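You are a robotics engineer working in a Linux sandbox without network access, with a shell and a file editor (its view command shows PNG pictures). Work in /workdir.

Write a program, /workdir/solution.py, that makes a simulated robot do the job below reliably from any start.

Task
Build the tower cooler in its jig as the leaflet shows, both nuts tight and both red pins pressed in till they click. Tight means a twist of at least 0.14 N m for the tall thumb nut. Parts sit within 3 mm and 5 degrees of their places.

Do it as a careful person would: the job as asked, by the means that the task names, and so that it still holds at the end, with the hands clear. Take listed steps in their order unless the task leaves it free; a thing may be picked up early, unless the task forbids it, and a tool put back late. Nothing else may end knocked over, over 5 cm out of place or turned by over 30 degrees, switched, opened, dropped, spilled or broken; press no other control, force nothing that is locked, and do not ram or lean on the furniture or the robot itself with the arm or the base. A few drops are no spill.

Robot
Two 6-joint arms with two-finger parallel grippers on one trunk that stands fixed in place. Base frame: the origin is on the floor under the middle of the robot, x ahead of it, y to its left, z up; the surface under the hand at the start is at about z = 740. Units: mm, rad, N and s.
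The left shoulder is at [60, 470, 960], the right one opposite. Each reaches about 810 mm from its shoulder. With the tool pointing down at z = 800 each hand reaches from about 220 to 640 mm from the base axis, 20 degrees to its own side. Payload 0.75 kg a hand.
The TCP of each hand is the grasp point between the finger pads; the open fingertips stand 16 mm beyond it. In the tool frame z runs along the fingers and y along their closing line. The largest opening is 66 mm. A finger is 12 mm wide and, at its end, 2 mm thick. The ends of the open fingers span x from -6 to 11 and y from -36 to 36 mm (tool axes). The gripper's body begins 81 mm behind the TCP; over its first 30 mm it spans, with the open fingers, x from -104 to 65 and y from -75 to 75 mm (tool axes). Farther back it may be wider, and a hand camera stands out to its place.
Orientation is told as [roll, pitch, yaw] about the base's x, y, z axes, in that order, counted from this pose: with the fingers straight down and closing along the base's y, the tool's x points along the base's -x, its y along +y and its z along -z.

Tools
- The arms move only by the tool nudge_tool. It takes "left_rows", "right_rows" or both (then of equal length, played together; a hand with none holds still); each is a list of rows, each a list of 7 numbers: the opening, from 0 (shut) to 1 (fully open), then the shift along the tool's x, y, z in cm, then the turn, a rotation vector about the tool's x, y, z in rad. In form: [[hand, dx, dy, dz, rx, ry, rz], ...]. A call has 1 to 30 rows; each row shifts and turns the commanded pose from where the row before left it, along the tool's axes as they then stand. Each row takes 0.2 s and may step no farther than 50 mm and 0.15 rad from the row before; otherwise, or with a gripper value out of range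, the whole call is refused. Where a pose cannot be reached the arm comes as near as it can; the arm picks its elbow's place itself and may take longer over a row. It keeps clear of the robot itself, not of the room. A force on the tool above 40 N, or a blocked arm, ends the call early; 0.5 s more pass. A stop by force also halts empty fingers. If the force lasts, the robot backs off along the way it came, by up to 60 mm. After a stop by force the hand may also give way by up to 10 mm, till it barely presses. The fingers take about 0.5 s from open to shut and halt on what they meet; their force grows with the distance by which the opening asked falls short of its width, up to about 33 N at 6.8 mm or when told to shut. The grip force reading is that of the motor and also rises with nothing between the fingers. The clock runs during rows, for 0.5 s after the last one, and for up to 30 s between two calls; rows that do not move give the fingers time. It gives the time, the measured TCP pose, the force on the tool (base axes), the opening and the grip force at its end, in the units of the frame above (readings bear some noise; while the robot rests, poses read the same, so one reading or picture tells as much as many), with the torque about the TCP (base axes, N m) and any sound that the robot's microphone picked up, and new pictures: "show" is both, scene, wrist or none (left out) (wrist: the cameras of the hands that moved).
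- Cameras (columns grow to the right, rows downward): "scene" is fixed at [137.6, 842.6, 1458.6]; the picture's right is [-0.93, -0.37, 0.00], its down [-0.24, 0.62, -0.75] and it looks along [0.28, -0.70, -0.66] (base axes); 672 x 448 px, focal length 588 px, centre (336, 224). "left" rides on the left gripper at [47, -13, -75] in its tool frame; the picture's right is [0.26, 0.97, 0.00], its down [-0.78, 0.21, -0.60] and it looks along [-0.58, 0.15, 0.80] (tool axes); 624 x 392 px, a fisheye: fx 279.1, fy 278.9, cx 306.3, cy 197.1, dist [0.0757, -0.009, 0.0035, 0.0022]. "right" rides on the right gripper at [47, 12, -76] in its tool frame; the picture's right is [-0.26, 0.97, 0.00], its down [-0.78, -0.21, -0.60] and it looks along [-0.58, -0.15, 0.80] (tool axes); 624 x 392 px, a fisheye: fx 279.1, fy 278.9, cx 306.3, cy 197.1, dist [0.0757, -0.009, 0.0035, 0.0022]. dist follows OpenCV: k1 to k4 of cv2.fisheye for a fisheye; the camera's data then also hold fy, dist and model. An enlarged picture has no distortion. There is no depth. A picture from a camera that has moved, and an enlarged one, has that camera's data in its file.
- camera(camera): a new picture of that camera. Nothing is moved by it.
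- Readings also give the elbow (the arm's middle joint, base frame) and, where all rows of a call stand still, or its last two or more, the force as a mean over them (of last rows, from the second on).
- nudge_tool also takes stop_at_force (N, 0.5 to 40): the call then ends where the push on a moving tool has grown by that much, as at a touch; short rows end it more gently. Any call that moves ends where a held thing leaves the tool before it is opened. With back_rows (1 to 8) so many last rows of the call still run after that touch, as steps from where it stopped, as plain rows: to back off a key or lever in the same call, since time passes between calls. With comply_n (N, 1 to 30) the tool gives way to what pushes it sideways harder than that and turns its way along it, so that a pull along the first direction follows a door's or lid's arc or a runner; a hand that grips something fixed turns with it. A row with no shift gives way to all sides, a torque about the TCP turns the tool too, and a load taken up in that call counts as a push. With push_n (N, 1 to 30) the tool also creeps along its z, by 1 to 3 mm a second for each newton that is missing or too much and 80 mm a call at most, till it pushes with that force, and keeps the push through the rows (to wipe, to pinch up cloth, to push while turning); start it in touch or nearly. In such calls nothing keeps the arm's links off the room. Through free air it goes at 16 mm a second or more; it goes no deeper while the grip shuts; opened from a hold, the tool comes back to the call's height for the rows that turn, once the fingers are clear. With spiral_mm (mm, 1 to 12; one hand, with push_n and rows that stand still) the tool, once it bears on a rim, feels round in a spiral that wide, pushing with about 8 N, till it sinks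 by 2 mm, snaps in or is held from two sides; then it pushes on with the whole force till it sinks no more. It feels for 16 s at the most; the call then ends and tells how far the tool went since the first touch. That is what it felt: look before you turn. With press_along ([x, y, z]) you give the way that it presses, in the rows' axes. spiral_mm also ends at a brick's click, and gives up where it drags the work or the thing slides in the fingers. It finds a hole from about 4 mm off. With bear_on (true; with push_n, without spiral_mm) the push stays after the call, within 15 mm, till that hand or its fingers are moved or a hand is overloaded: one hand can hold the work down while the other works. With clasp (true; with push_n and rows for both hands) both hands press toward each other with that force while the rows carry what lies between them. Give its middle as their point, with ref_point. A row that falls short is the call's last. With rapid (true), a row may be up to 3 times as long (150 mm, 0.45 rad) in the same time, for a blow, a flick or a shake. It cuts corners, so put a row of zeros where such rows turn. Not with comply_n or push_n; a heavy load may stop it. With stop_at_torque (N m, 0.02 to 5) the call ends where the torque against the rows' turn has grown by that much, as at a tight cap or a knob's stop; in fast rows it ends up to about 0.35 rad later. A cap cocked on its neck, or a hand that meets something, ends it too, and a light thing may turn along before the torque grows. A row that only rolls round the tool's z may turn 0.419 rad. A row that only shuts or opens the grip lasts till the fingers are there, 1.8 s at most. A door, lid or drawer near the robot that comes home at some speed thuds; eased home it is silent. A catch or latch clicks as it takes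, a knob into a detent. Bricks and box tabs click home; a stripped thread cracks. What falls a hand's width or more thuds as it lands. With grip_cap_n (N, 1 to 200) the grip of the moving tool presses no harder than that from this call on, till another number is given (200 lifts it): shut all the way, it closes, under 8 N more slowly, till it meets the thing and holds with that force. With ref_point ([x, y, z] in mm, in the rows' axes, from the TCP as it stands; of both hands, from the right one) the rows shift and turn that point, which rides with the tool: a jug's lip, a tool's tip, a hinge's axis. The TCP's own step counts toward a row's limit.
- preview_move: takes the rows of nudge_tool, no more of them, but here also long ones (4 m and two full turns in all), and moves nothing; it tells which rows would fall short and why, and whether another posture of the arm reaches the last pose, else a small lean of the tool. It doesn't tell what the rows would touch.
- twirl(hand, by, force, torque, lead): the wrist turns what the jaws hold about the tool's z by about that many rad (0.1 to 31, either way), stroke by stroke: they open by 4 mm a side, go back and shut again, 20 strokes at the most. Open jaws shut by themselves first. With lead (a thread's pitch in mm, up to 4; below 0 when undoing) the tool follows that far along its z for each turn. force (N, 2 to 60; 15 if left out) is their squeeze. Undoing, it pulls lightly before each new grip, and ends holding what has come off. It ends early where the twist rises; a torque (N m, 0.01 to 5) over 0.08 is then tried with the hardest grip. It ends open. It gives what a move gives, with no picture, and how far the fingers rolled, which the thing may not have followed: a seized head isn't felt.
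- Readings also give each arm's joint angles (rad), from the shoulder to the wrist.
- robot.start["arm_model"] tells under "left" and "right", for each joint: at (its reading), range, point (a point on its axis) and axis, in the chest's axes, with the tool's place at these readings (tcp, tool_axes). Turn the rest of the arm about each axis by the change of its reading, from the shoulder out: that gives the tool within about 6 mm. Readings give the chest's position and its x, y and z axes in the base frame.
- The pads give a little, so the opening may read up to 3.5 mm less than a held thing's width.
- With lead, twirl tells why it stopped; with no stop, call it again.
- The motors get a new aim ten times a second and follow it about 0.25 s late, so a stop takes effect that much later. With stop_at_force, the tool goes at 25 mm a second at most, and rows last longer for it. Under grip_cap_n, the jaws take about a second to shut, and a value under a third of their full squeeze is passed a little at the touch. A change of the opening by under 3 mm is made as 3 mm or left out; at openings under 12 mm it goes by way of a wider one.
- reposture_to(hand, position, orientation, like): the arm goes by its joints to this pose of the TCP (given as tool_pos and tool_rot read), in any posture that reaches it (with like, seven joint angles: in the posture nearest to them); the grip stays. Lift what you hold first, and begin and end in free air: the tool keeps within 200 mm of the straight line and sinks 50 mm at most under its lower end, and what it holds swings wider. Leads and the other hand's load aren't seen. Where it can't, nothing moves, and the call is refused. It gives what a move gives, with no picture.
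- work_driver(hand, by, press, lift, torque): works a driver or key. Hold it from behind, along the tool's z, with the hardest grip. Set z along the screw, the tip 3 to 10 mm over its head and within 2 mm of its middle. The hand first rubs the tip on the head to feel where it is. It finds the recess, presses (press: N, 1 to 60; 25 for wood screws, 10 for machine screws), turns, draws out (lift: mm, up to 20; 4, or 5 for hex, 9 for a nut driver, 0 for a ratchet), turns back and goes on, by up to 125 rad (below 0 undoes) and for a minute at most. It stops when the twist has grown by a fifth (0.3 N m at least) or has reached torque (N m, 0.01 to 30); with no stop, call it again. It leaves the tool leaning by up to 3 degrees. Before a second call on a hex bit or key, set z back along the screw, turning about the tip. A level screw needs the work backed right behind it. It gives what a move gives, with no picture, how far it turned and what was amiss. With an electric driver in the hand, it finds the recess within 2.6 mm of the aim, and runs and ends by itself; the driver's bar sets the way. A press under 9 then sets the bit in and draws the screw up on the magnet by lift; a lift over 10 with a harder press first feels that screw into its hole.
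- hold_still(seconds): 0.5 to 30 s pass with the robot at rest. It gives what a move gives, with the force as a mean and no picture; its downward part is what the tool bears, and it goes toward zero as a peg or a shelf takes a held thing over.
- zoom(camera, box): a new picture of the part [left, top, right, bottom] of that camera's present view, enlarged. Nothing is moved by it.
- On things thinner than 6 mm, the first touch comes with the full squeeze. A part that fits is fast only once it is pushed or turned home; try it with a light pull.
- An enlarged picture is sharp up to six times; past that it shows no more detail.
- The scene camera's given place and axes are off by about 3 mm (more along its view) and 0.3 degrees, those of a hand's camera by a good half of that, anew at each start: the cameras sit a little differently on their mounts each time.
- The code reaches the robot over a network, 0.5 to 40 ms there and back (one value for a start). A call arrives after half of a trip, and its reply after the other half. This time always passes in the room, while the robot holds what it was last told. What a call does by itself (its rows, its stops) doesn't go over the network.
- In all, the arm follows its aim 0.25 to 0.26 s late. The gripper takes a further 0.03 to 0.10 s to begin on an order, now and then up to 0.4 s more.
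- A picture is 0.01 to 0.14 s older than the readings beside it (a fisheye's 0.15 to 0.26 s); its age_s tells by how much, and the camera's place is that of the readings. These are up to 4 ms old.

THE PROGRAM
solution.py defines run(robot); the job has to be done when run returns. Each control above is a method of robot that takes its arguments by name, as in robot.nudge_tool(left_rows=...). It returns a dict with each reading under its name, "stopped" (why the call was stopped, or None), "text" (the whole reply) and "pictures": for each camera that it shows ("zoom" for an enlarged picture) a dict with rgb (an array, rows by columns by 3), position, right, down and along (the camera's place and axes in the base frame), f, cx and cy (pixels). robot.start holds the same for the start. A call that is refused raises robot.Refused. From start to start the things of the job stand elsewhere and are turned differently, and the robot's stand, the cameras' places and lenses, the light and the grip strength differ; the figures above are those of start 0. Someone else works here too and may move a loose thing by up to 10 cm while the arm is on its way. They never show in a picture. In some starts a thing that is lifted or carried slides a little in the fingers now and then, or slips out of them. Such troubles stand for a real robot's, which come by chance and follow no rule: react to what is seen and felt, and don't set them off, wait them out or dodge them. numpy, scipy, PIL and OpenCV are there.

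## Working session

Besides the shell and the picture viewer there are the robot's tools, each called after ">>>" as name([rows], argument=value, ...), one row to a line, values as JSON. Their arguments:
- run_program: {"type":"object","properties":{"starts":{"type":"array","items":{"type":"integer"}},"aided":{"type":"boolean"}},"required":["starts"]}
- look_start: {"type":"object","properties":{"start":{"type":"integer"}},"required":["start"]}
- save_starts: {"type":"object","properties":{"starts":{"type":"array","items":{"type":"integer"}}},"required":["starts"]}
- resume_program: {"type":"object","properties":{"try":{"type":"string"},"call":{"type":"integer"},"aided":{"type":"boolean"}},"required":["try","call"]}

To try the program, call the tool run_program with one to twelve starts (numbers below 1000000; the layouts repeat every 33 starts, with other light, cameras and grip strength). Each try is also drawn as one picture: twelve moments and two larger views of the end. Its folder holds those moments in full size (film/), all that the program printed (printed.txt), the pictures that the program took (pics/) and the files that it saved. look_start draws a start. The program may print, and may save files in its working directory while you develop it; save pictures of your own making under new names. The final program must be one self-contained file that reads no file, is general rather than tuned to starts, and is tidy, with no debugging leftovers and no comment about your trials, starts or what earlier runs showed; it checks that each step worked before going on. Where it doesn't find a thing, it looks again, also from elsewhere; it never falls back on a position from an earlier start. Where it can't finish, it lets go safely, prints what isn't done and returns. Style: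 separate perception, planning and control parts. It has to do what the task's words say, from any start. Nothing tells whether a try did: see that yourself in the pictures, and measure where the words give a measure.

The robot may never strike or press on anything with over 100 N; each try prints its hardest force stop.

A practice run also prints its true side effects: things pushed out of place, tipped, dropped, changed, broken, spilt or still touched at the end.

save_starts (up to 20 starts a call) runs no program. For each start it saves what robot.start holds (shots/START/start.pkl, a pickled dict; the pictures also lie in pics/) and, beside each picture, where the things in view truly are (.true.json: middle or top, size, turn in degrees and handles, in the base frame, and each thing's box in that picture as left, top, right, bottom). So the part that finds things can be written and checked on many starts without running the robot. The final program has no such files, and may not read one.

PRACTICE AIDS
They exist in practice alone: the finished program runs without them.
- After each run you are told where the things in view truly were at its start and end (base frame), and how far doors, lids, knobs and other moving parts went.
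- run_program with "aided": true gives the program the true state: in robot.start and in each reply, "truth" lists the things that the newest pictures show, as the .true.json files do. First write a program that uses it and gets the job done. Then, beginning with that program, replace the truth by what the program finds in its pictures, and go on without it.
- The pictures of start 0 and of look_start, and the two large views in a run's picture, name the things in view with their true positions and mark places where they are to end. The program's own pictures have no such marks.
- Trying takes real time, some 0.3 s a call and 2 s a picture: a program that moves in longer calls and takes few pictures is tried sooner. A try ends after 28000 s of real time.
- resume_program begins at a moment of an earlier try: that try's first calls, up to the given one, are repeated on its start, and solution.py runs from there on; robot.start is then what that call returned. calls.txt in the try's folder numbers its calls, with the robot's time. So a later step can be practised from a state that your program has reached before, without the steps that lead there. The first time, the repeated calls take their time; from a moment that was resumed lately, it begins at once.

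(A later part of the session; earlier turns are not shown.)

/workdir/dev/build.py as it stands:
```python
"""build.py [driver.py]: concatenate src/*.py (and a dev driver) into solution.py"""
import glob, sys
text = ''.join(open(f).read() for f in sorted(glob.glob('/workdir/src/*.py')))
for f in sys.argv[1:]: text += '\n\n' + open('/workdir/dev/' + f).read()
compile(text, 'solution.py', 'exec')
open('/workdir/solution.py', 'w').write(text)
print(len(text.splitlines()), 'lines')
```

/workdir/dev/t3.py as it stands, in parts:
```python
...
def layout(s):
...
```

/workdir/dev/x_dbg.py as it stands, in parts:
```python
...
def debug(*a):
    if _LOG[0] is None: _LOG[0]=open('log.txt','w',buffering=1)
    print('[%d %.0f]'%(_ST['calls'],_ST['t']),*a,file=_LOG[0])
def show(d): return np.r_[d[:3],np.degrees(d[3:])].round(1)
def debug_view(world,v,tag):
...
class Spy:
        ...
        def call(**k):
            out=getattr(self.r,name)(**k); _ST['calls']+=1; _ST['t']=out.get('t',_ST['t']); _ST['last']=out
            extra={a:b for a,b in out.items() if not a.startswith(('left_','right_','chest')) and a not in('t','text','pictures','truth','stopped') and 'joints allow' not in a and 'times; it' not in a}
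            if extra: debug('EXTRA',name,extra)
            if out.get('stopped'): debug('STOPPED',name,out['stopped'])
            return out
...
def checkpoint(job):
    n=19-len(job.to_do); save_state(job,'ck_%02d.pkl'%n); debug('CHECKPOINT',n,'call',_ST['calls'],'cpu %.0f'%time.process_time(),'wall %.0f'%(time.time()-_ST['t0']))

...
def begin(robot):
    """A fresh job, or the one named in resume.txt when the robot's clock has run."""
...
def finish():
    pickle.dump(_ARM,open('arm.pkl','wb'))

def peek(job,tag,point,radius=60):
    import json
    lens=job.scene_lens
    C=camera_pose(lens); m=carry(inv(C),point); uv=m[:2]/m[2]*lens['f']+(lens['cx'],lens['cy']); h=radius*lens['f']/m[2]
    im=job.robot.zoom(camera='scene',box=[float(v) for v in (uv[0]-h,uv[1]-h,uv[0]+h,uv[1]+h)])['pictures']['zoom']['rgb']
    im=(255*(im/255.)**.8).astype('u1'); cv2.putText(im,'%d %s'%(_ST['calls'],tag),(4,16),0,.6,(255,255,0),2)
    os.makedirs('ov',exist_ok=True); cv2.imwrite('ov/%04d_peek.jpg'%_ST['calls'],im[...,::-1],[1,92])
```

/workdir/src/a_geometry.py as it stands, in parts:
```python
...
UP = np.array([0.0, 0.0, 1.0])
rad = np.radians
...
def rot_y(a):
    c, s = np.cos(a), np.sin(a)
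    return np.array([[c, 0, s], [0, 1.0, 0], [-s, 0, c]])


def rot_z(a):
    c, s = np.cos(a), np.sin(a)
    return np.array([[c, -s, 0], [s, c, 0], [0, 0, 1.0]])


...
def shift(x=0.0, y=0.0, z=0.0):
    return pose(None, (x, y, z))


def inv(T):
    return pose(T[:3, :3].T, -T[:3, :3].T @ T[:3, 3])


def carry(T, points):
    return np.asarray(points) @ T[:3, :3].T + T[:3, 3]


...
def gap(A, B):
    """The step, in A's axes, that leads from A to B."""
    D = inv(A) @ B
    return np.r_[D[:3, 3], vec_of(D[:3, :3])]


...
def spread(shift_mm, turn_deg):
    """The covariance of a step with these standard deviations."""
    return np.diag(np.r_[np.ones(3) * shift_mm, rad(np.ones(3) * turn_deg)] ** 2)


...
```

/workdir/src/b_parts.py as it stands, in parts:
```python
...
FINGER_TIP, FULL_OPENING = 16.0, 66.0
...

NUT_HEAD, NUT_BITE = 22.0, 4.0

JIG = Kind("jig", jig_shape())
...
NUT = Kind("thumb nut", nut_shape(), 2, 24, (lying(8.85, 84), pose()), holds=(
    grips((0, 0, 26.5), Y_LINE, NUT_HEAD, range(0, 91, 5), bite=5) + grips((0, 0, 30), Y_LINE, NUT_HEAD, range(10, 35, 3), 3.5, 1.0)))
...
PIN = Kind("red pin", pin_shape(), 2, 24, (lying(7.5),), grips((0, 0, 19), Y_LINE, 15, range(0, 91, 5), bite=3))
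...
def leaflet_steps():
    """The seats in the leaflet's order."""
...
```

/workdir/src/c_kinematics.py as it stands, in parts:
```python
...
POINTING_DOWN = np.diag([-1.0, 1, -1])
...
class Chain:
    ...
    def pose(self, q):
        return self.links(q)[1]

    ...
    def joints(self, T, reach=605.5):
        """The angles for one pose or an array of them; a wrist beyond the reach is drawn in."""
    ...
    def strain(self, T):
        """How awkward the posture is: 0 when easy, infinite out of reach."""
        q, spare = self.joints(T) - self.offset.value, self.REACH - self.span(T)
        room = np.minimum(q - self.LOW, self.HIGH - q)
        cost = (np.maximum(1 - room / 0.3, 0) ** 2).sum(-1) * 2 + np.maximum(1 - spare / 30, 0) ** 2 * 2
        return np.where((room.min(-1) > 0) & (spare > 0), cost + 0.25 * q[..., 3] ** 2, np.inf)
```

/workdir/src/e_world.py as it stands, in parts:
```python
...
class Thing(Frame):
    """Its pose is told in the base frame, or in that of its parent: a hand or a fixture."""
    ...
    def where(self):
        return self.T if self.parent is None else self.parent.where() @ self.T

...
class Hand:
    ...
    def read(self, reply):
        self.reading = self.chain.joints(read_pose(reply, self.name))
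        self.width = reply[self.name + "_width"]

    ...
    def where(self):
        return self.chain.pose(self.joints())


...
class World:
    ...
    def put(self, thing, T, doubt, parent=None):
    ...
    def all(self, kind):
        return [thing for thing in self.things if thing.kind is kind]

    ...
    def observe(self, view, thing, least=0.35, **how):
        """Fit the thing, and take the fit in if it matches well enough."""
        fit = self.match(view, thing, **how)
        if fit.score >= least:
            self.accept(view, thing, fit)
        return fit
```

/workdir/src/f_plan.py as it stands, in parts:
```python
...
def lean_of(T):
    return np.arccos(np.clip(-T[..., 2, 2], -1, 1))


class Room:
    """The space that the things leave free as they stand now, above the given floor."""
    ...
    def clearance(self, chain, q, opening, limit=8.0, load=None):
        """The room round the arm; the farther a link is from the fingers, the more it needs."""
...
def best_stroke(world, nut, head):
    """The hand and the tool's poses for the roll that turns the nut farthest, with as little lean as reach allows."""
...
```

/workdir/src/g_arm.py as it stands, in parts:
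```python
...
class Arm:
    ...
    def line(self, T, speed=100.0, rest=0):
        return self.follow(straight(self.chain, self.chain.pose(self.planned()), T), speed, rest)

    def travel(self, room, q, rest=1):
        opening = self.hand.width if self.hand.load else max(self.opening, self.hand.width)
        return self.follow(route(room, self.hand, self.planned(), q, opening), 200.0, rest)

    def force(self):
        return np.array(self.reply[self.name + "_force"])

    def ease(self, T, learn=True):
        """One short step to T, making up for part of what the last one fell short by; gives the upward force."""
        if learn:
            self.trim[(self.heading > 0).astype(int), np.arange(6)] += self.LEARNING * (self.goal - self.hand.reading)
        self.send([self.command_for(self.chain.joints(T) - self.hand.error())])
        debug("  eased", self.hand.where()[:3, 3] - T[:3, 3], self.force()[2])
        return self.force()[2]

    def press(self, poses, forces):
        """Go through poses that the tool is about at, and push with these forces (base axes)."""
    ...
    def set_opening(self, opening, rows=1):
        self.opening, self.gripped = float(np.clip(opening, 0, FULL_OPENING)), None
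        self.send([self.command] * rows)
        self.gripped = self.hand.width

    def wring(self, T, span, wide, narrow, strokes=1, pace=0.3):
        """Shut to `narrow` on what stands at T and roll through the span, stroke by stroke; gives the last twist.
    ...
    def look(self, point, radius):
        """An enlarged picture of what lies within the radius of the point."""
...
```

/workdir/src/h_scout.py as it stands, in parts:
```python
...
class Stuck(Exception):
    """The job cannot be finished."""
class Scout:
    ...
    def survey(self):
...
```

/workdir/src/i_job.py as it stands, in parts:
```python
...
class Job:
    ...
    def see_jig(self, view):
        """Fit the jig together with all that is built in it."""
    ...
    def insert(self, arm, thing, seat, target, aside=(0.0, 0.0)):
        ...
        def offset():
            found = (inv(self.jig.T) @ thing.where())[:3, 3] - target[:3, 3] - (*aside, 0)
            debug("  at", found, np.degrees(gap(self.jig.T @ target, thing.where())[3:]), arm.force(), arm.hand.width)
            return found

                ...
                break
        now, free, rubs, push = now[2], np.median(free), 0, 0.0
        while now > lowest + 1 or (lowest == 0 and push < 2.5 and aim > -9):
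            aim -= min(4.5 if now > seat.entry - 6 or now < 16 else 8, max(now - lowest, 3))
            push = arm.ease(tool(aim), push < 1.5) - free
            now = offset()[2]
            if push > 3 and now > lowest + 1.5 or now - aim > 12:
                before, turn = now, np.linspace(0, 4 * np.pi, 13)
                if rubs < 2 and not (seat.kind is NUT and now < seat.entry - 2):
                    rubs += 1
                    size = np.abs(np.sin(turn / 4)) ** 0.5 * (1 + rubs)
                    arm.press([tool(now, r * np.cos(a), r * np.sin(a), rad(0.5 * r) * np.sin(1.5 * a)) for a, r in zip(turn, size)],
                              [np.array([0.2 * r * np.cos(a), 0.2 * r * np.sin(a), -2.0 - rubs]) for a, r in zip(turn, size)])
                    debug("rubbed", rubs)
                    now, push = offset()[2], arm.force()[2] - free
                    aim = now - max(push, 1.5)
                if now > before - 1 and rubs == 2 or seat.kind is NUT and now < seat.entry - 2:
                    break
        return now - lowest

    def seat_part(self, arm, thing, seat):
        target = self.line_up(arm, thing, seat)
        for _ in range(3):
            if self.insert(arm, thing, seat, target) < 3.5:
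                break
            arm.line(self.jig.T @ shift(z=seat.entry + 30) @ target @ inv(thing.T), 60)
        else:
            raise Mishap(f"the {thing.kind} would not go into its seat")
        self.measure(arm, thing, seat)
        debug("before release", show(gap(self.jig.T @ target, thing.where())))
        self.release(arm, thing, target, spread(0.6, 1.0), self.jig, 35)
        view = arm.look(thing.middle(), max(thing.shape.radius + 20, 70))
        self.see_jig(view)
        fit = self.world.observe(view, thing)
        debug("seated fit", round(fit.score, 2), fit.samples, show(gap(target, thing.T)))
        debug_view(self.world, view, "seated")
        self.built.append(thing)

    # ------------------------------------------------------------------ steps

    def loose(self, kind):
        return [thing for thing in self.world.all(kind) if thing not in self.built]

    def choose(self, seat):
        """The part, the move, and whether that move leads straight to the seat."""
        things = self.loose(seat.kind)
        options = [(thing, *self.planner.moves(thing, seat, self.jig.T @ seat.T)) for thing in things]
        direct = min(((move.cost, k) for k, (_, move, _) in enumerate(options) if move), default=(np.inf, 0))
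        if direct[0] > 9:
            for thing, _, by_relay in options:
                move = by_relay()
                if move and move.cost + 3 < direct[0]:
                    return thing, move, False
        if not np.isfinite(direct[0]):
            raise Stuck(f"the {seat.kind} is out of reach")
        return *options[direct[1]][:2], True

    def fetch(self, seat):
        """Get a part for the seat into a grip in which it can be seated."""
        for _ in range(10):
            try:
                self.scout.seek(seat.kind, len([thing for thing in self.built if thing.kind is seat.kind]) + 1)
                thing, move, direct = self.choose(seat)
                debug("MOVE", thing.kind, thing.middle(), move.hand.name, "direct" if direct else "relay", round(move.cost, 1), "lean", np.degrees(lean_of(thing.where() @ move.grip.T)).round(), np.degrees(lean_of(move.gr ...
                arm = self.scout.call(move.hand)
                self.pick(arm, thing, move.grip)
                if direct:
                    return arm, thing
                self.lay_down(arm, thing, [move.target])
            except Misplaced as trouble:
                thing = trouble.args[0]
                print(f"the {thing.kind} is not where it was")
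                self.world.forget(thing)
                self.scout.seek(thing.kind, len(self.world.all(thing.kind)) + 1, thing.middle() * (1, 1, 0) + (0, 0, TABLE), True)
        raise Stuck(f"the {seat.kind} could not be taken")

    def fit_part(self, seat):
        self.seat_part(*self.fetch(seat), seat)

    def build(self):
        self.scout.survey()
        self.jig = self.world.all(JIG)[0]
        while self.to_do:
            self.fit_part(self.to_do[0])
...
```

View /workdir/v/leaf.png

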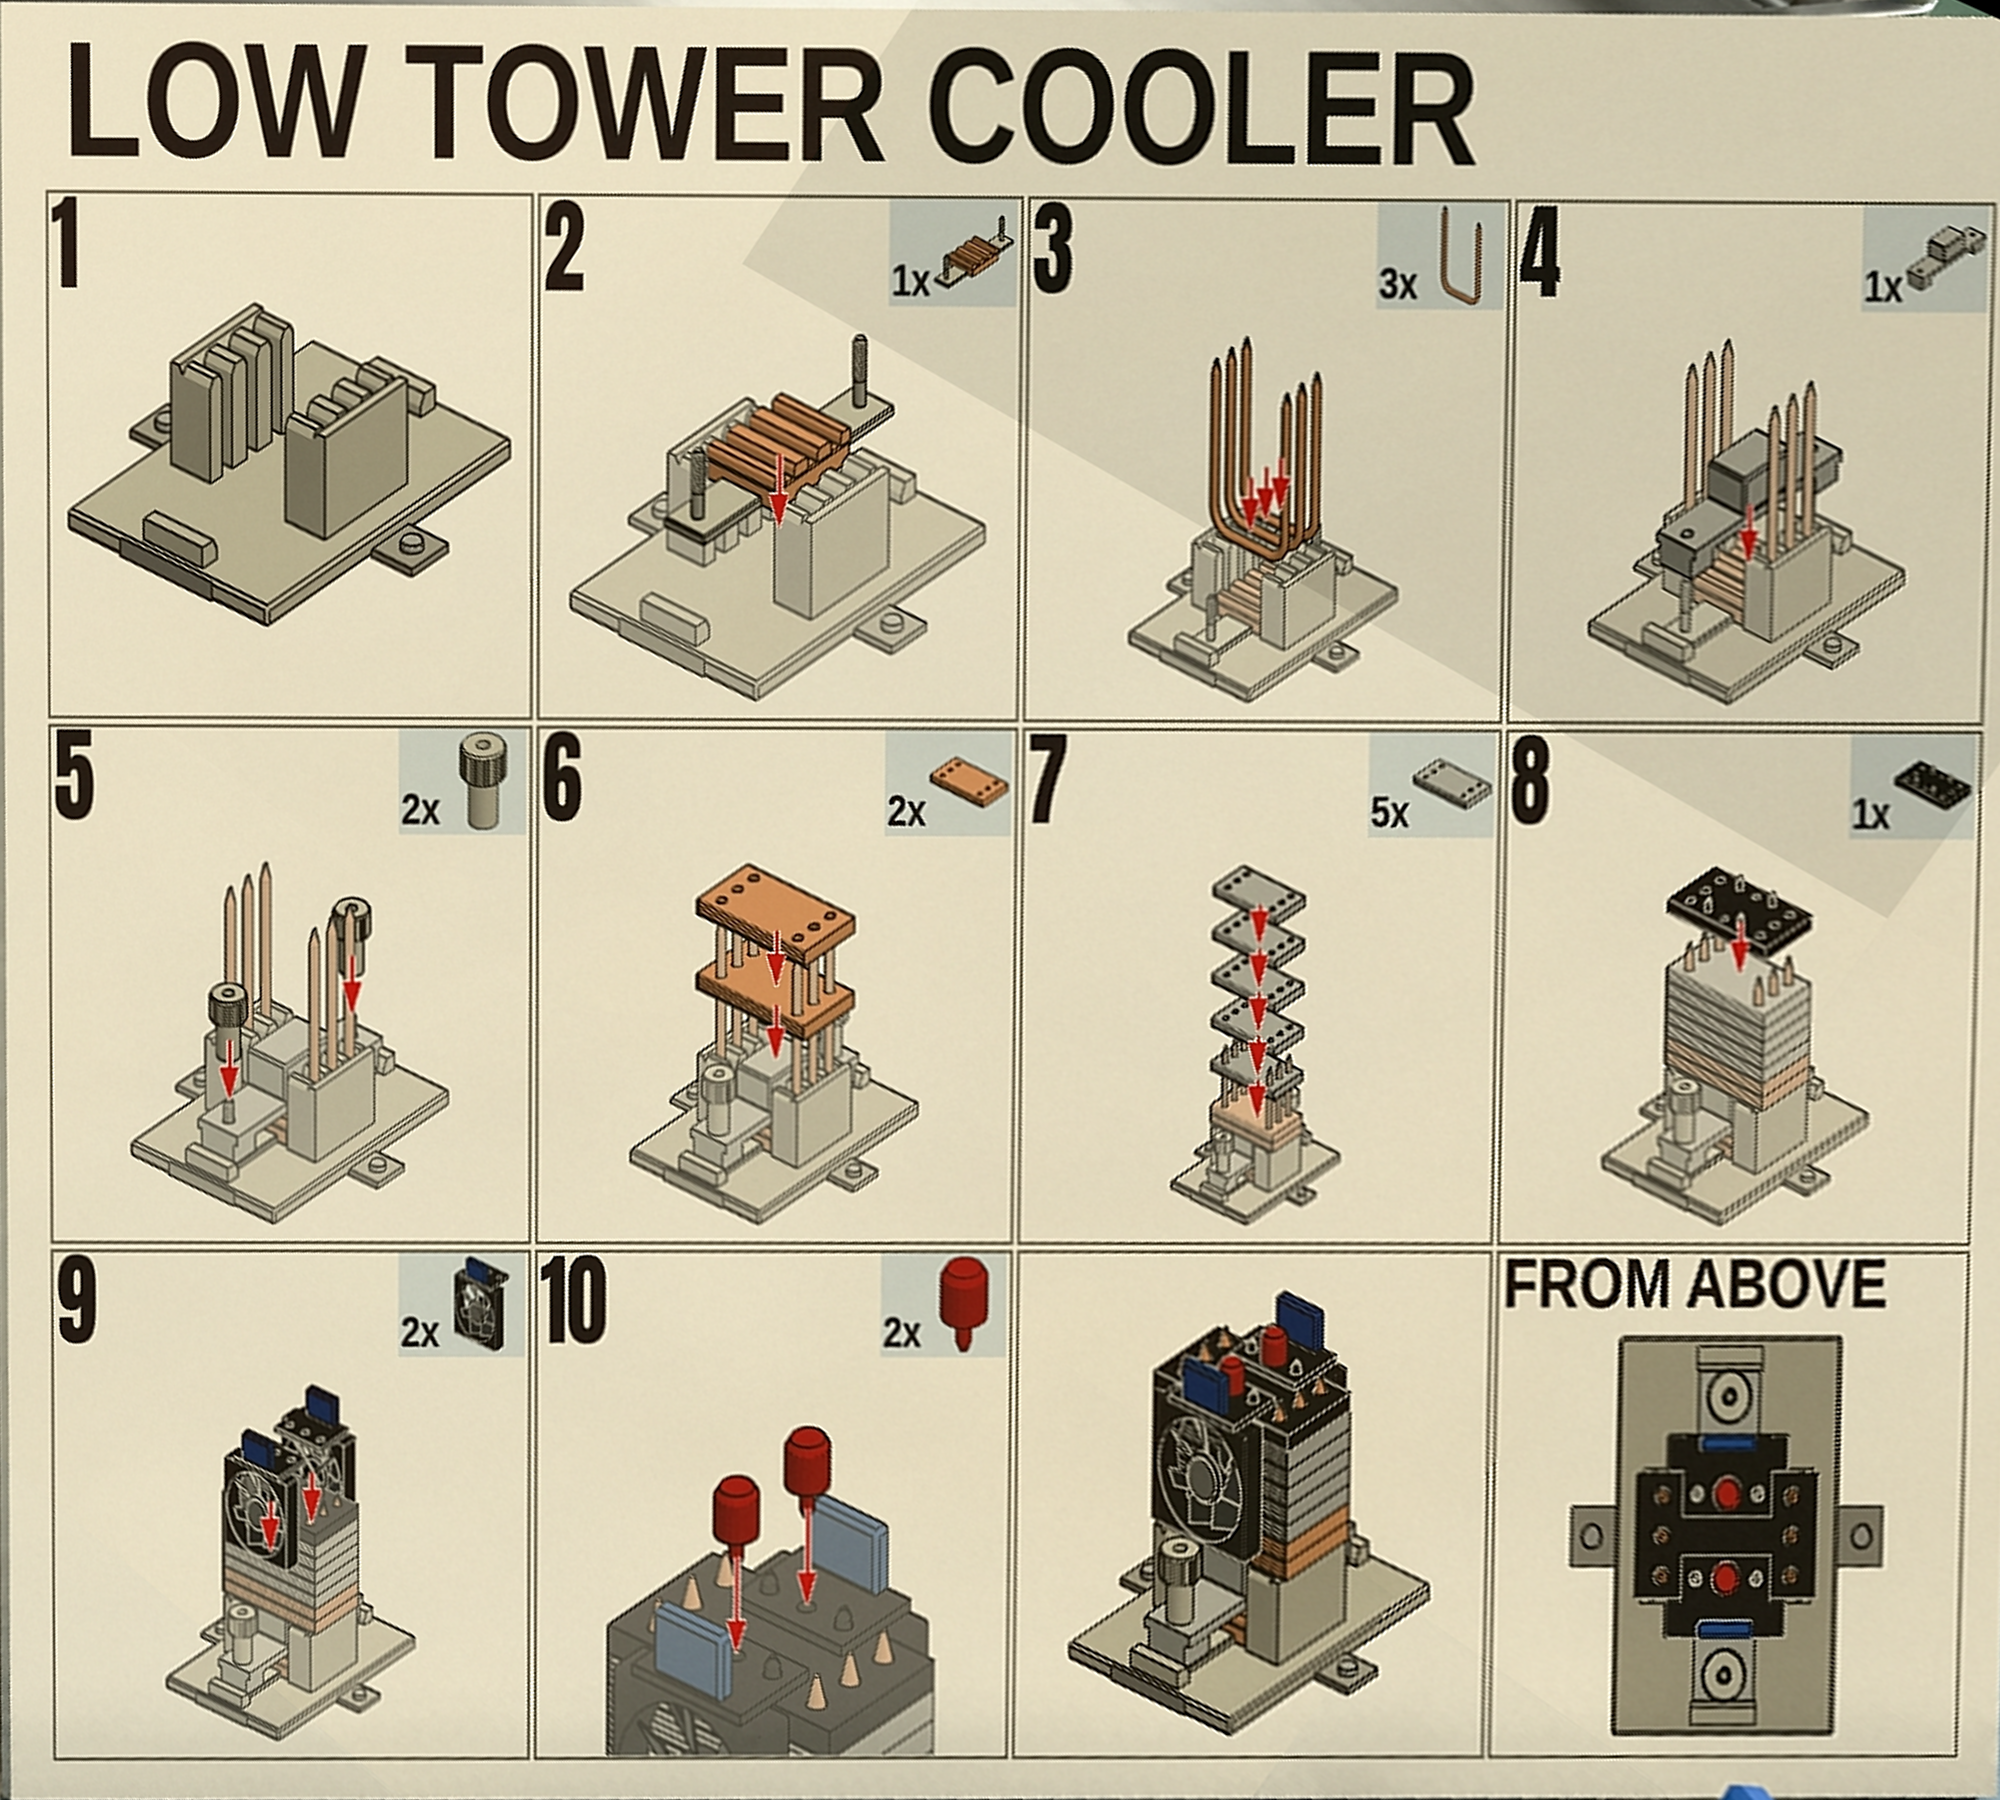

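View /workdir/shots/0/pics/000_scene.png

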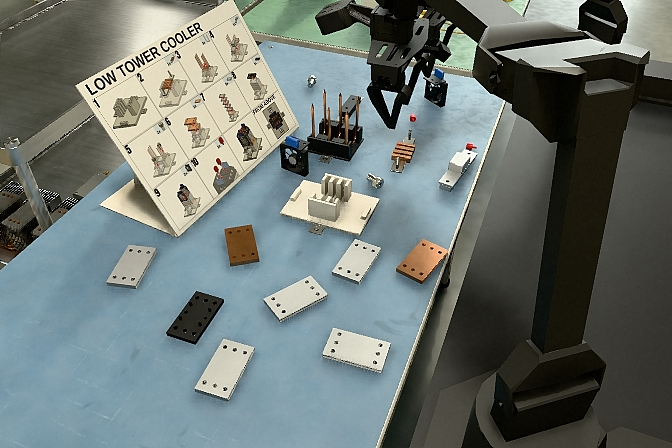

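```bash
cd /workdir; python3 - <<'EOF'
s=open('src/i_job.py').read()
s=s.replace("""                if rubs < 2 and not (seat.kind is NUT and now < seat.entry - 2):""","""                if rubs < 2:""")
s=s.replace("""                if now > before - 1 and rubs == 2 or seat.kind is NUT and now < seat.entry - 2:""","""                if now > before - 1 and rubs == 2:""")
s=s.replace("""        self.built.append(thing)

    # ------------------------------------------------------------------ steps
""","""        self.built.append(thing)

    # ------------------------------------------------------------------ fastening

    def screw_down(self, nut, seat):
        \"\"\"Turn the nut by strokes till the pads slip on it, at well over the twist that is asked.\"\"\"
        world, jig = self.world, self.jig
        hand, tools = best_stroke(world, nut, carry(jig.T @ seat.home, (0, 0, 30)))
        if hand is None:
            raise Stuck("there is no room to turn a nut")
        span = rad(5) * (len(tools) - 1)
        middle, span = inv(jig.T) @ tools[0] @ pose(rot_z(span / 2)), min(span, rad(120))
        debug("screw", hand.name, np.degrees(span), np.degrees(lean_of(middle)))
        arm, wide = self.scout.call(hand), NUT_HEAD + 6
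        arm.opening = wide
        arm.travel(Room(world), arm.chain.joints(jig.T @ middle @ shift(z=-35)))
        view = arm.look(nut.middle(), 60)
        self.see_jig(view)
        debug_view(world, view, "screw")
        for back in (22, 14, 7, 2, 0):
            arm.ease(jig.T @ middle @ shift(z=-back), back < 14)
        turns, twists = 0.0, []
        while turns < 12:
            strokes = 1 if len(twists) < 2 else 3
            twist = arm.wring(jig.T @ middle, span, wide, NUT_HEAD - 4, strokes)
            turns += strokes * span / (2 * np.pi)
            debug("wrung", round(turns, 2), round(twist, 3), show(gap(jig.T @ middle, hand.where())), hand.width, arm.reply[arm.name + "_grasp_force"], arm.force())
            twists.append(twist)
            if len(twists) > 3 and min(twists[-2:]) > np.median(twists[:-2]) + 0.15:
                break
        arm.set_opening(wide)
        arm.line(hand.where() @ shift(z=-35), 60)
        arm.line(shift(z=10) @ hand.where(), 60, rest=1)
        world.put(nut, seat.home, spread((0.3, 0.3, 3), 0.5), jig)
        view = arm.look(nut.middle(), 60)
        self.see_jig(view)
        fit = world.observe(view, nut)
        debug("screwed fit", round(fit.score, 2), fit.samples, show(gap(seat.home, nut.T)))
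        debug_view(world, view, "screwed")

    def press_home(self, pin, seat):
        \"\"\"Push the pin down with the shut fingers, harder and harder, till it clicks.\"\"\"
        world, jig = self.world, self.jig
        top = carry(jig.T @ seat.T, (0, 0, PIN_HEIGHT))
        hand, T = best_poke(world, pin, top)
        if hand is None:
            raise Stuck("a pin is out of reach")
        arm, at = self.scout.call(hand), inv(jig.T) @ T
        debug("poke", hand.name, np.degrees(lean_of(T)))
        arm.opening = 30.0
        arm.travel(Room(world), arm.chain.joints(shift(z=30) @ T))
        view = arm.look(pin.middle(), 60)
        self.see_jig(view)
        debug_view(world, view, "poke")
        arm.opening = 0.0
        free = [arm.ease(shift(z=height) @ jig.T @ at, height < 14) for height in (20, 14, 9, 5)]
        for height in (2, -1, -4):
            if arm.ease(shift(z=height) @ jig.T @ at, height > 0) > np.median(free) + 2.5:
                break
        for push in (8, 14, 20, 26, 31):
            T = jig.T @ at
            T[2, 3] = hand.where()[2, 3]
            reply = arm.press([T] * 3, [-push * UP] * 3)
            debug("pushed", push, (hand.where() - jig.T @ at)[:3, 3], arm.force(), reply["text"][:60], "click" in reply["text"])
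            if "click" in reply["text"]:
                break
        arm.line(shift(z=35) @ jig.T @ at, 60)
        arm.set_opening(30)
        world.put(pin, seat.home, spread((0.3, 0.3, 3), 0.5), jig)
        view = arm.look(pin.middle(), 60)
        self.see_jig(view)
        fit = world.observe(view, pin)
        debug("pressed fit", round(fit.score, 2), fit.samples, show(gap(seat.home, pin.T)))
        debug_view(world, view, "pressed")

    # ------------------------------------------------------------------ steps
""")
s=s.replace("""        self.seat_part(*self.fetch(seat), seat)
""","""        self.seat_part(*self.fetch(seat), seat)
        if seat.kind is NUT:
            self.screw_down(self.built[-1], seat)
        if seat.kind is PIN:
            self.press_home(self.built[-1], seat)
""")
open('src/i_job.py','w').write(s)
s=open('src/f_plan.py').read()
s+='''

def fingertips_at(points, lean, side, roll):
    """The tool's pose that has the lowest edge of the shut fingertips at the point."""
    R = rot_z(side) @ rot_y(lean) @ POINTING_DOWN @ rot_z(roll)
    return pose(R, points - R @ (0, 0, FINGER_TIP) + UP * (5.3 * abs(R[2, 0]) + 2 * abs(R[2, 1])))


def best_poke(world, thing, top):
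    """The hand and the tool's pose with which the shut fingers best push down on a thing's top."""
    room = Room(world, [thing])
    ways = itertools.product(rad(np.arange(0, 42, 4)), rad(np.arange(0, 360, 15)), rad(np.arange(0, 360, 45)))
    tools = np.array([fingertips_at(top, *way) for way in ways])
    cost = np.array([6 * lean_of(tools) ** 2 + np.maximum(*(hand.chain.strain(shift(z=h) @ tools) for h in (-5, 30)))
                     for hand in world.hands])
    for index in np.argsort(cost, axis=None)[:400]:
        hand, T = world.hands[index // len(tools)], tools[index % len(tools)]
        if np.isfinite(cost.flat[index]) and room.clearance(hand.chain, hand.chain.joints(shift(z=-4) @ T), 0) > 3:
            return hand, T
    return None, None
'''
open('src/f_plan.py','w').write(s)
s=open('src/b_parts.py').read()
s=s.replace("NUT_HEAD, NUT_BITE = 22.0, 4.0","NUT_HEAD, NUT_BITE, PIN_HEIGHT = 22.0, 4.0, 25.0")
open('src/b_parts.py','w').write(s)
EOF
cat > dev/x_run1.py <<'EOF'
def run(robot):
    robot=Spy(robot); job,fresh=begin(robot)
    try:
        if fresh:
            job.scout.survey(); job.jig=job.world.all(JIG)[0]
            for h in job.world.hands: debug(h.name,np.degrees(h.offset.value),show(gap(h.given_mount,h.mount.T)))
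        while job.to_do:
            checkpoint(job)
            job.fit_part(job.to_do[0]); job.to_do.pop(0)
            peek(job,'done',job.jig.T[:3,3]+(0,0,70),110)
        checkpoint(job)
    except Exception as e:
        debug(traceback.format_exc()); print(repr(e))
    finish()
EOF
python3 dev/build.py x_dbg.py x_run1.py; cd dev; python3 - <<'EOF'
from t3 import *
for s in (7,16,0,8,17):
    w,jig,tm=layout(s); 
    for seat in leaflet_steps():
        t=w.put(Thing(seat.kind,None),seat.home,np.zeros((6,6)),jig)
        if seat.kind is PIN:
            t0=time.time(); h,T=best_poke(w,t,carry(jig.T@seat.T,(0,0,25))); print(s,h and h.name,h and np.degrees(lean_of(T)),time.time()-t0)
EOF
```

```text
2246 lines
7 right 11.999999999999988 0.04832124710083008
7 left 7.999999999999981 0.046857595443725586
16 left 27.999999999999996 0.04555845260620117
16 left 24.000000000000004 0.04586338996887207
0 left 11.999999999999988 0.0501255989074707
0 left 7.999999999999981 0.05095028877258301
8 right 7.999999999999981 0.04745960235595703
8 right 0.0 0.04951953887939453
17 left 0.0 0.050926923751831055
17 left 0.0 0.048531532287597656
```

>>> run_program(starts=[7,4,9,18])

```text
start 7: the program ran to its end; ended at 648 s after 326 calls; force stops 0; side effects: cooler nut1 is still touched; picture: runs/015_start7/film.png
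truly, at the start (base frame, mm): grooved base middle [341.0, -130.0, 755.0], turned -88.0 degrees; u-shaped heat pipe middle [443.0, -200.0, 799.0], turned -90.0 degrees; u-shaped heat pipe middle [481.0, -200.0, 799.0], turned -90.0 degrees; u-shaped heat pipe middle [517.0, -200.0, 799.0], turned -90.0 degrees; clamp bridge middle [304.0, -193.0, 758.0], turned -83.0 degrees; copper fin pack middle [514.0, 349.0, 744.0], turned -83.0 degrees; copper fin pack middle [388.0, 117.0, 744.0], turned 20.0 degrees; aluminium fin pack middle [242.0, 165.0, 744.0], turned -56.0 degrees; aluminium fin pack middle [234.0, 30.0, 744.0], turned -61.0 degrees; aluminium fin pack middle [343.0, 407.0, 744.0], turned -18.0 degrees; aluminium fin pack middle [413.0, 231.0, 744.0], turned 37.0 degrees; aluminium fin pack middle [275.0, 289.0, 744.0], turned -152.0 degrees; top cover middle [535.0, 195.0, 748.0], turned 103.0 degrees; clip-on fan middle [363.0, -493.0, 781.0], turned 65.0 degrees; clip-on fan middle [673.0, -373.0, 781.0], turned -29.0 degrees; tall thumb nut middle [427.0, -332.0, 751.0], turned 121.0 degrees
truly, at the end (base frame, mm): grooved base middle [410.0, 0.0, 764.0], turned 91.0 degrees; u-shaped heat pipe middle [394.0, 0.0, 811.0], turned -90.0 degrees; u-shaped heat pipe middle [410.0, 0.0, 811.0], turned -90.0 degrees; u-shaped heat pipe middle [426.0, 0.0, 811.0], turned -90.0 degrees; clamp bridge middle [410.0, 0.0, 770.0], turned 91.0 degrees; copper fin pack middle [514.0, 349.0, 744.0], turned -83.0 degrees; copper fin pack middle [388.0, 117.0, 744.0], turned 20.0 degrees; aluminium fin pack middle [242.0, 165.0, 744.0], turned -56.0 degrees; aluminium fin pack middle [234.0, 30.0, 744.0], turned -61.0 degrees; aluminium fin pack middle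 [343.0, 407.0, 744.0], turned -18.0 degrees; aluminium fin pack middle [413.0, 231.0, 744.0], turned 37.0 degrees; aluminium fin pack middle [275.0, 289.0, 744.0], turned -152.0 degrees; top cover middle [535.0, 195.0, 748.0], turned 103.0 degrees; clip-on fan middle [363.0, -493.0, 781.0], turned 65.0 degrees; clip-on fan middle [673.0, -373.0, 781.0], turned -29.0 degrees; tall thumb nut middle [506.0, -86.0, 751.0], turned -157.0 degrees
Mishap('the left arm was stopped: stopped in row 28 (left hand): the held thing left the tool; the commanded pose is now the measured one')

start 4: the program ran to its end; ended at 634 s after 335 calls; force stops 0; side effects: none; picture: runs/015_start4/film.png
truly, at the start (base frame, mm): grooved base middle [296.0, -24.0, 755.0], turned -116.0 degrees; u-shaped heat pipe middle [493.0, -300.0, 799.0], turned -90.0 degrees; u-shaped heat pipe middle [531.0, -300.0, 799.0], turned -90.0 degrees; u-shaped heat pipe middle [567.0, -300.0, 799.0], turned -90.0 degrees; clamp bridge middle [442.0, -453.0, 758.0], turned 10.0 degrees; copper fin pack middle [481.0, 276.0, 744.0], turned 154.0 degrees; copper fin pack middle [284.0, 115.0, 744.0], turned -78.0 degrees; aluminium fin pack middle [381.0, 136.0, 744.0], turned 97.0 degrees; aluminium fin pack middle [505.0, 169.0, 744.0], turned -80.0 degrees; aluminium fin pack middle [347.0, 328.0, 744.0], turned -93.0 degrees; aluminium fin pack middle [328.0, -167.0, 744.0], turned -161.0 degrees; aluminium fin pack middle [553.0, 53.0, 744.0], turned 167.0 degrees; top cover middle [666.0, 289.0, 748.0], turned -36.0 degrees; clip-on fan middle [373.0, -275.0, 781.0], turned -39.0 degrees; clip-on fan middle [683.0, -487.0, 781.0], turned -165.0 degrees; tall thumb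 nut middle [372.0, -401.0, 751.0], turned -131.0 degrees
truly, at the end (base frame, mm): grooved base middle [460.0, -100.0, 763.0], turned 91.0 degrees; u-shaped heat pipe middle [444.0, -100.0, 811.0], turned 90.0 degrees; u-shaped heat pipe middle [460.0, -100.0, 811.0], turned -90.0 degrees; u-shaped heat pipe middle [476.0, -100.0, 811.0], turned -90.0 degrees; clamp bridge middle [460.0, -100.0, 770.0], turned 91.0 degrees; copper fin pack middle [481.0, 276.0, 744.0], turned 154.0 degrees; copper fin pack middle [284.0, 115.0, 744.0], turned -78.0 degrees; aluminium fin pack middle [381.0, 136.0, 744.0], turned 97.0 degrees; aluminium fin pack middle [505.0, 169.0, 744.0], turned -80.0 degrees; aluminium fin pack middle [347.0, 328.0, 744.0], turned -93.0 degrees; aluminium fin pack middle [328.0, -167.0, 744.0], turned -161.0 degrees; aluminium fin pack middle [553.0, 53.0, 744.0], turned 167.0 degrees; top cover middle [666.0, 289.0, 748.0], turned -36.0 degrees; clip-on fan middle [373.0, -275.0, 781.0], turned -39.0 degrees; clip-on fan middle [683.0, -487.0, 781.0], turned -165.0 degrees; tall thumb nut middle [676.0, -167.0, 751.0], turned 176.0 degrees
Mishap('the right arm was stopped: stopped in row 4 (right hand): the held thing left the tool; the commanded pose is now the measured one')

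start 9: the program ran to its end; ended at 407 s after 289 calls; force stops 0; side effects: none; picture: runs/015_start9/film.png
truly, at the start (base frame, mm): grooved base middle [297.0, -179.0, 755.0], turned -60.0 degrees; u-shaped heat pipe middle [443.0, -250.0, 799.0], turned -90.0 degrees; u-shaped heat pipe middle [481.0, -250.0, 799.0], turned -90.0 degrees; u-shaped heat pipe middle [517.0, -250.0, 799.0], turned -90.0 degrees; clamp bridge middle [404.0, -391.0, 758.0], turned 52.0 degrees; copper fin pack middle [587.0, 220.0, 744.0], turned 112.0 degrees; copper fin pack middle [335.0, 85.0, 744.0], turned 133.0 degrees; aluminium fin pack middle [234.0, 323.0, 744.0], turned -7.0 degrees; aluminium fin pack middle [233.0, 237.0, 744.0], turned 179.0 degrees; aluminium fin pack middle [456.0, 375.0, 744.0], turned -98.0 degrees; aluminium fin pack middle [379.0, 210.0, 744.0], turned -69.0 degrees; aluminium fin pack middle [521.0, 59.0, 744.0], turned -16.0 degrees; top cover middle [482.0, 193.0, 748.0], turned 78.0 degrees; clip-on fan middle [663.0, -456.0, 781.0], turned -141.0 degrees; clip-on fan middle [580.0, -442.0, 781.0], turned -107.0 degrees; tall thumb nut middle [232.0, -8.0, 751.0], turned 87.0 degrees
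truly, at the end (base frame, mm): grooved base middle [410.0, -50.0, 763.0], turned -90.0 degrees; u-shaped heat pipe middle [425.0, -50.0, 811.0], turned 90.0 degrees; u-shaped heat pipe middle [409.0, -50.0, 811.0], turned 90.0 degrees; u-shaped heat pipe middle [393.0, -50.0, 811.0], turned 90.0 degrees; clamp bridge middle [410.0, -49.0, 770.0], turned -90.0 degrees; copper fin pack middle [587.0, 220.0, 744.0], turned 112.0 degrees; copper fin pack middle [335.0, 85.0, 744.0], turned 133.0 degrees; aluminium fin pack middle [234.0, 323.0, 744.0], turned -7.0 degrees; aluminium fin pack middle [233.0, 237.0, 744.0], turned 179.0 degrees; aluminium fin pack middle [456.0, 375.0, 744.0], turned -98.0 degrees; aluminium fin pack middle [379.0, 210.0, 744.0], turned -69.0 degrees; aluminium fin pack middle [521.0, 59.0, 744.0], turned -16.0 degrees; top cover middle [482.0, 193.0, 748.0], turned 78.0 degrees; clip-on fan middle [663.0, -456.0, 781.0], turned -141.0 degrees; clip-on fan middle [580.0, -442.0, 781.0], turned -107.0 degrees; tall thumb nut middle [232.0, -8.0, 751.0], turned 87.0 degrees
the bridge is not where it was
the thumb nut is not where it was
the thumb nut is not where it was
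the thumb nut is not where it was
the thumb nut is not where it was
Stuck('a thumb nut was not found')

start 18: the program ran to its end; ended at 470 s after 284 calls; force stops 0; side effects: none; picture: runs/015_start18/film.png
truly, at the start (base frame, mm): grooved base middle [352.0, -131.0, 755.0], turned 69.0 degrees; u-shaped heat pipe middle [493.0, -150.0, 799.0], turned -90.0 degrees; u-shaped heat pipe middle [531.0, -150.0, 799.0], turned -90.0 degrees; u-shaped heat pipe middle [567.0, -150.0, 799.0], turned -90.0 degrees; clamp bridge middle [631.0, -80.0, 758.0], turned 4.0 degrees; copper fin pack middle [600.0, 184.0, 744.0], turned -168.0 degrees; copper fin pack middle [331.0, 148.0, 744.0], turned 41.0 degrees; aluminium fin pack middle [321.0, 445.0, 744.0], turned 22.0 degrees; aluminium fin pack middle [295.0, -23.0, 744.0], turned -54.0 degrees; aluminium fin pack middle [359.0, 297.0, 744.0], turned -20.0 degrees; aluminium fin pack middle [593.0, 323.0, 744.0], turned -106.0 degrees; aluminium fin pack middle [485.0, 266.0, 744.0], turned -124.0 degrees; top cover middle [664.0, 470.0, 748.0], turned -5.0 degrees; clip-on fan middle [383.0, -234.0, 781.0], turned 3.0 degrees; clip-on fan middle [726.0, -313.0, 781.0], turned 36.0 degrees; tall thumb nut middle [573.0, -30.0, 751.0], turned 21.0 degrees
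truly, at the end (base frame, mm): grooved base middle [460.0, 50.0, 763.0], turned -91.0 degrees; u-shaped heat pipe middle [444.0, 50.0, 811.0], turned -90.0 degrees; u-shaped heat pipe middle [460.0, 50.0, 811.0], turned -90.0 degrees; u-shaped heat pipe middle [476.0, 50.0, 811.0], turned -90.0 degrees; clamp bridge middle [460.0, 50.0, 770.0], turned 89.0 degrees; copper fin pack middle [600.0, 184.0, 744.0], turned -168.0 degrees; copper fin pack middle [331.0, 148.0, 744.0], turned 41.0 degrees; aluminium fin pack middle [321.0, 445.0, 744.0], turned 22.0 degrees; aluminium fin pack middle [295.0, -23.0, 744.0], turned -54.0 degrees; aluminium fin pack middle [359.0, 297.0, 744.0], turned -20.0 degrees; aluminium fin pack middle [593.0, 323.0, 744.0], turned -106.0 degrees; aluminium fin pack middle [485.0, 266.0, 744.0], turned -124.0 degrees; top cover middle [664.0, 470.0, 748.0], turned -5.0 degrees; clip-on fan middle [383.0, -234.0, 781.0], turned 3.0 degrees; clip-on fan middle [726.0, -313.0, 781.0], turned 36.0 degrees; tall thumb nut middle [573.0, -30.0, 751.0], turned 21.0 degrees
Stuck('the thumb nut is out of reach')
```

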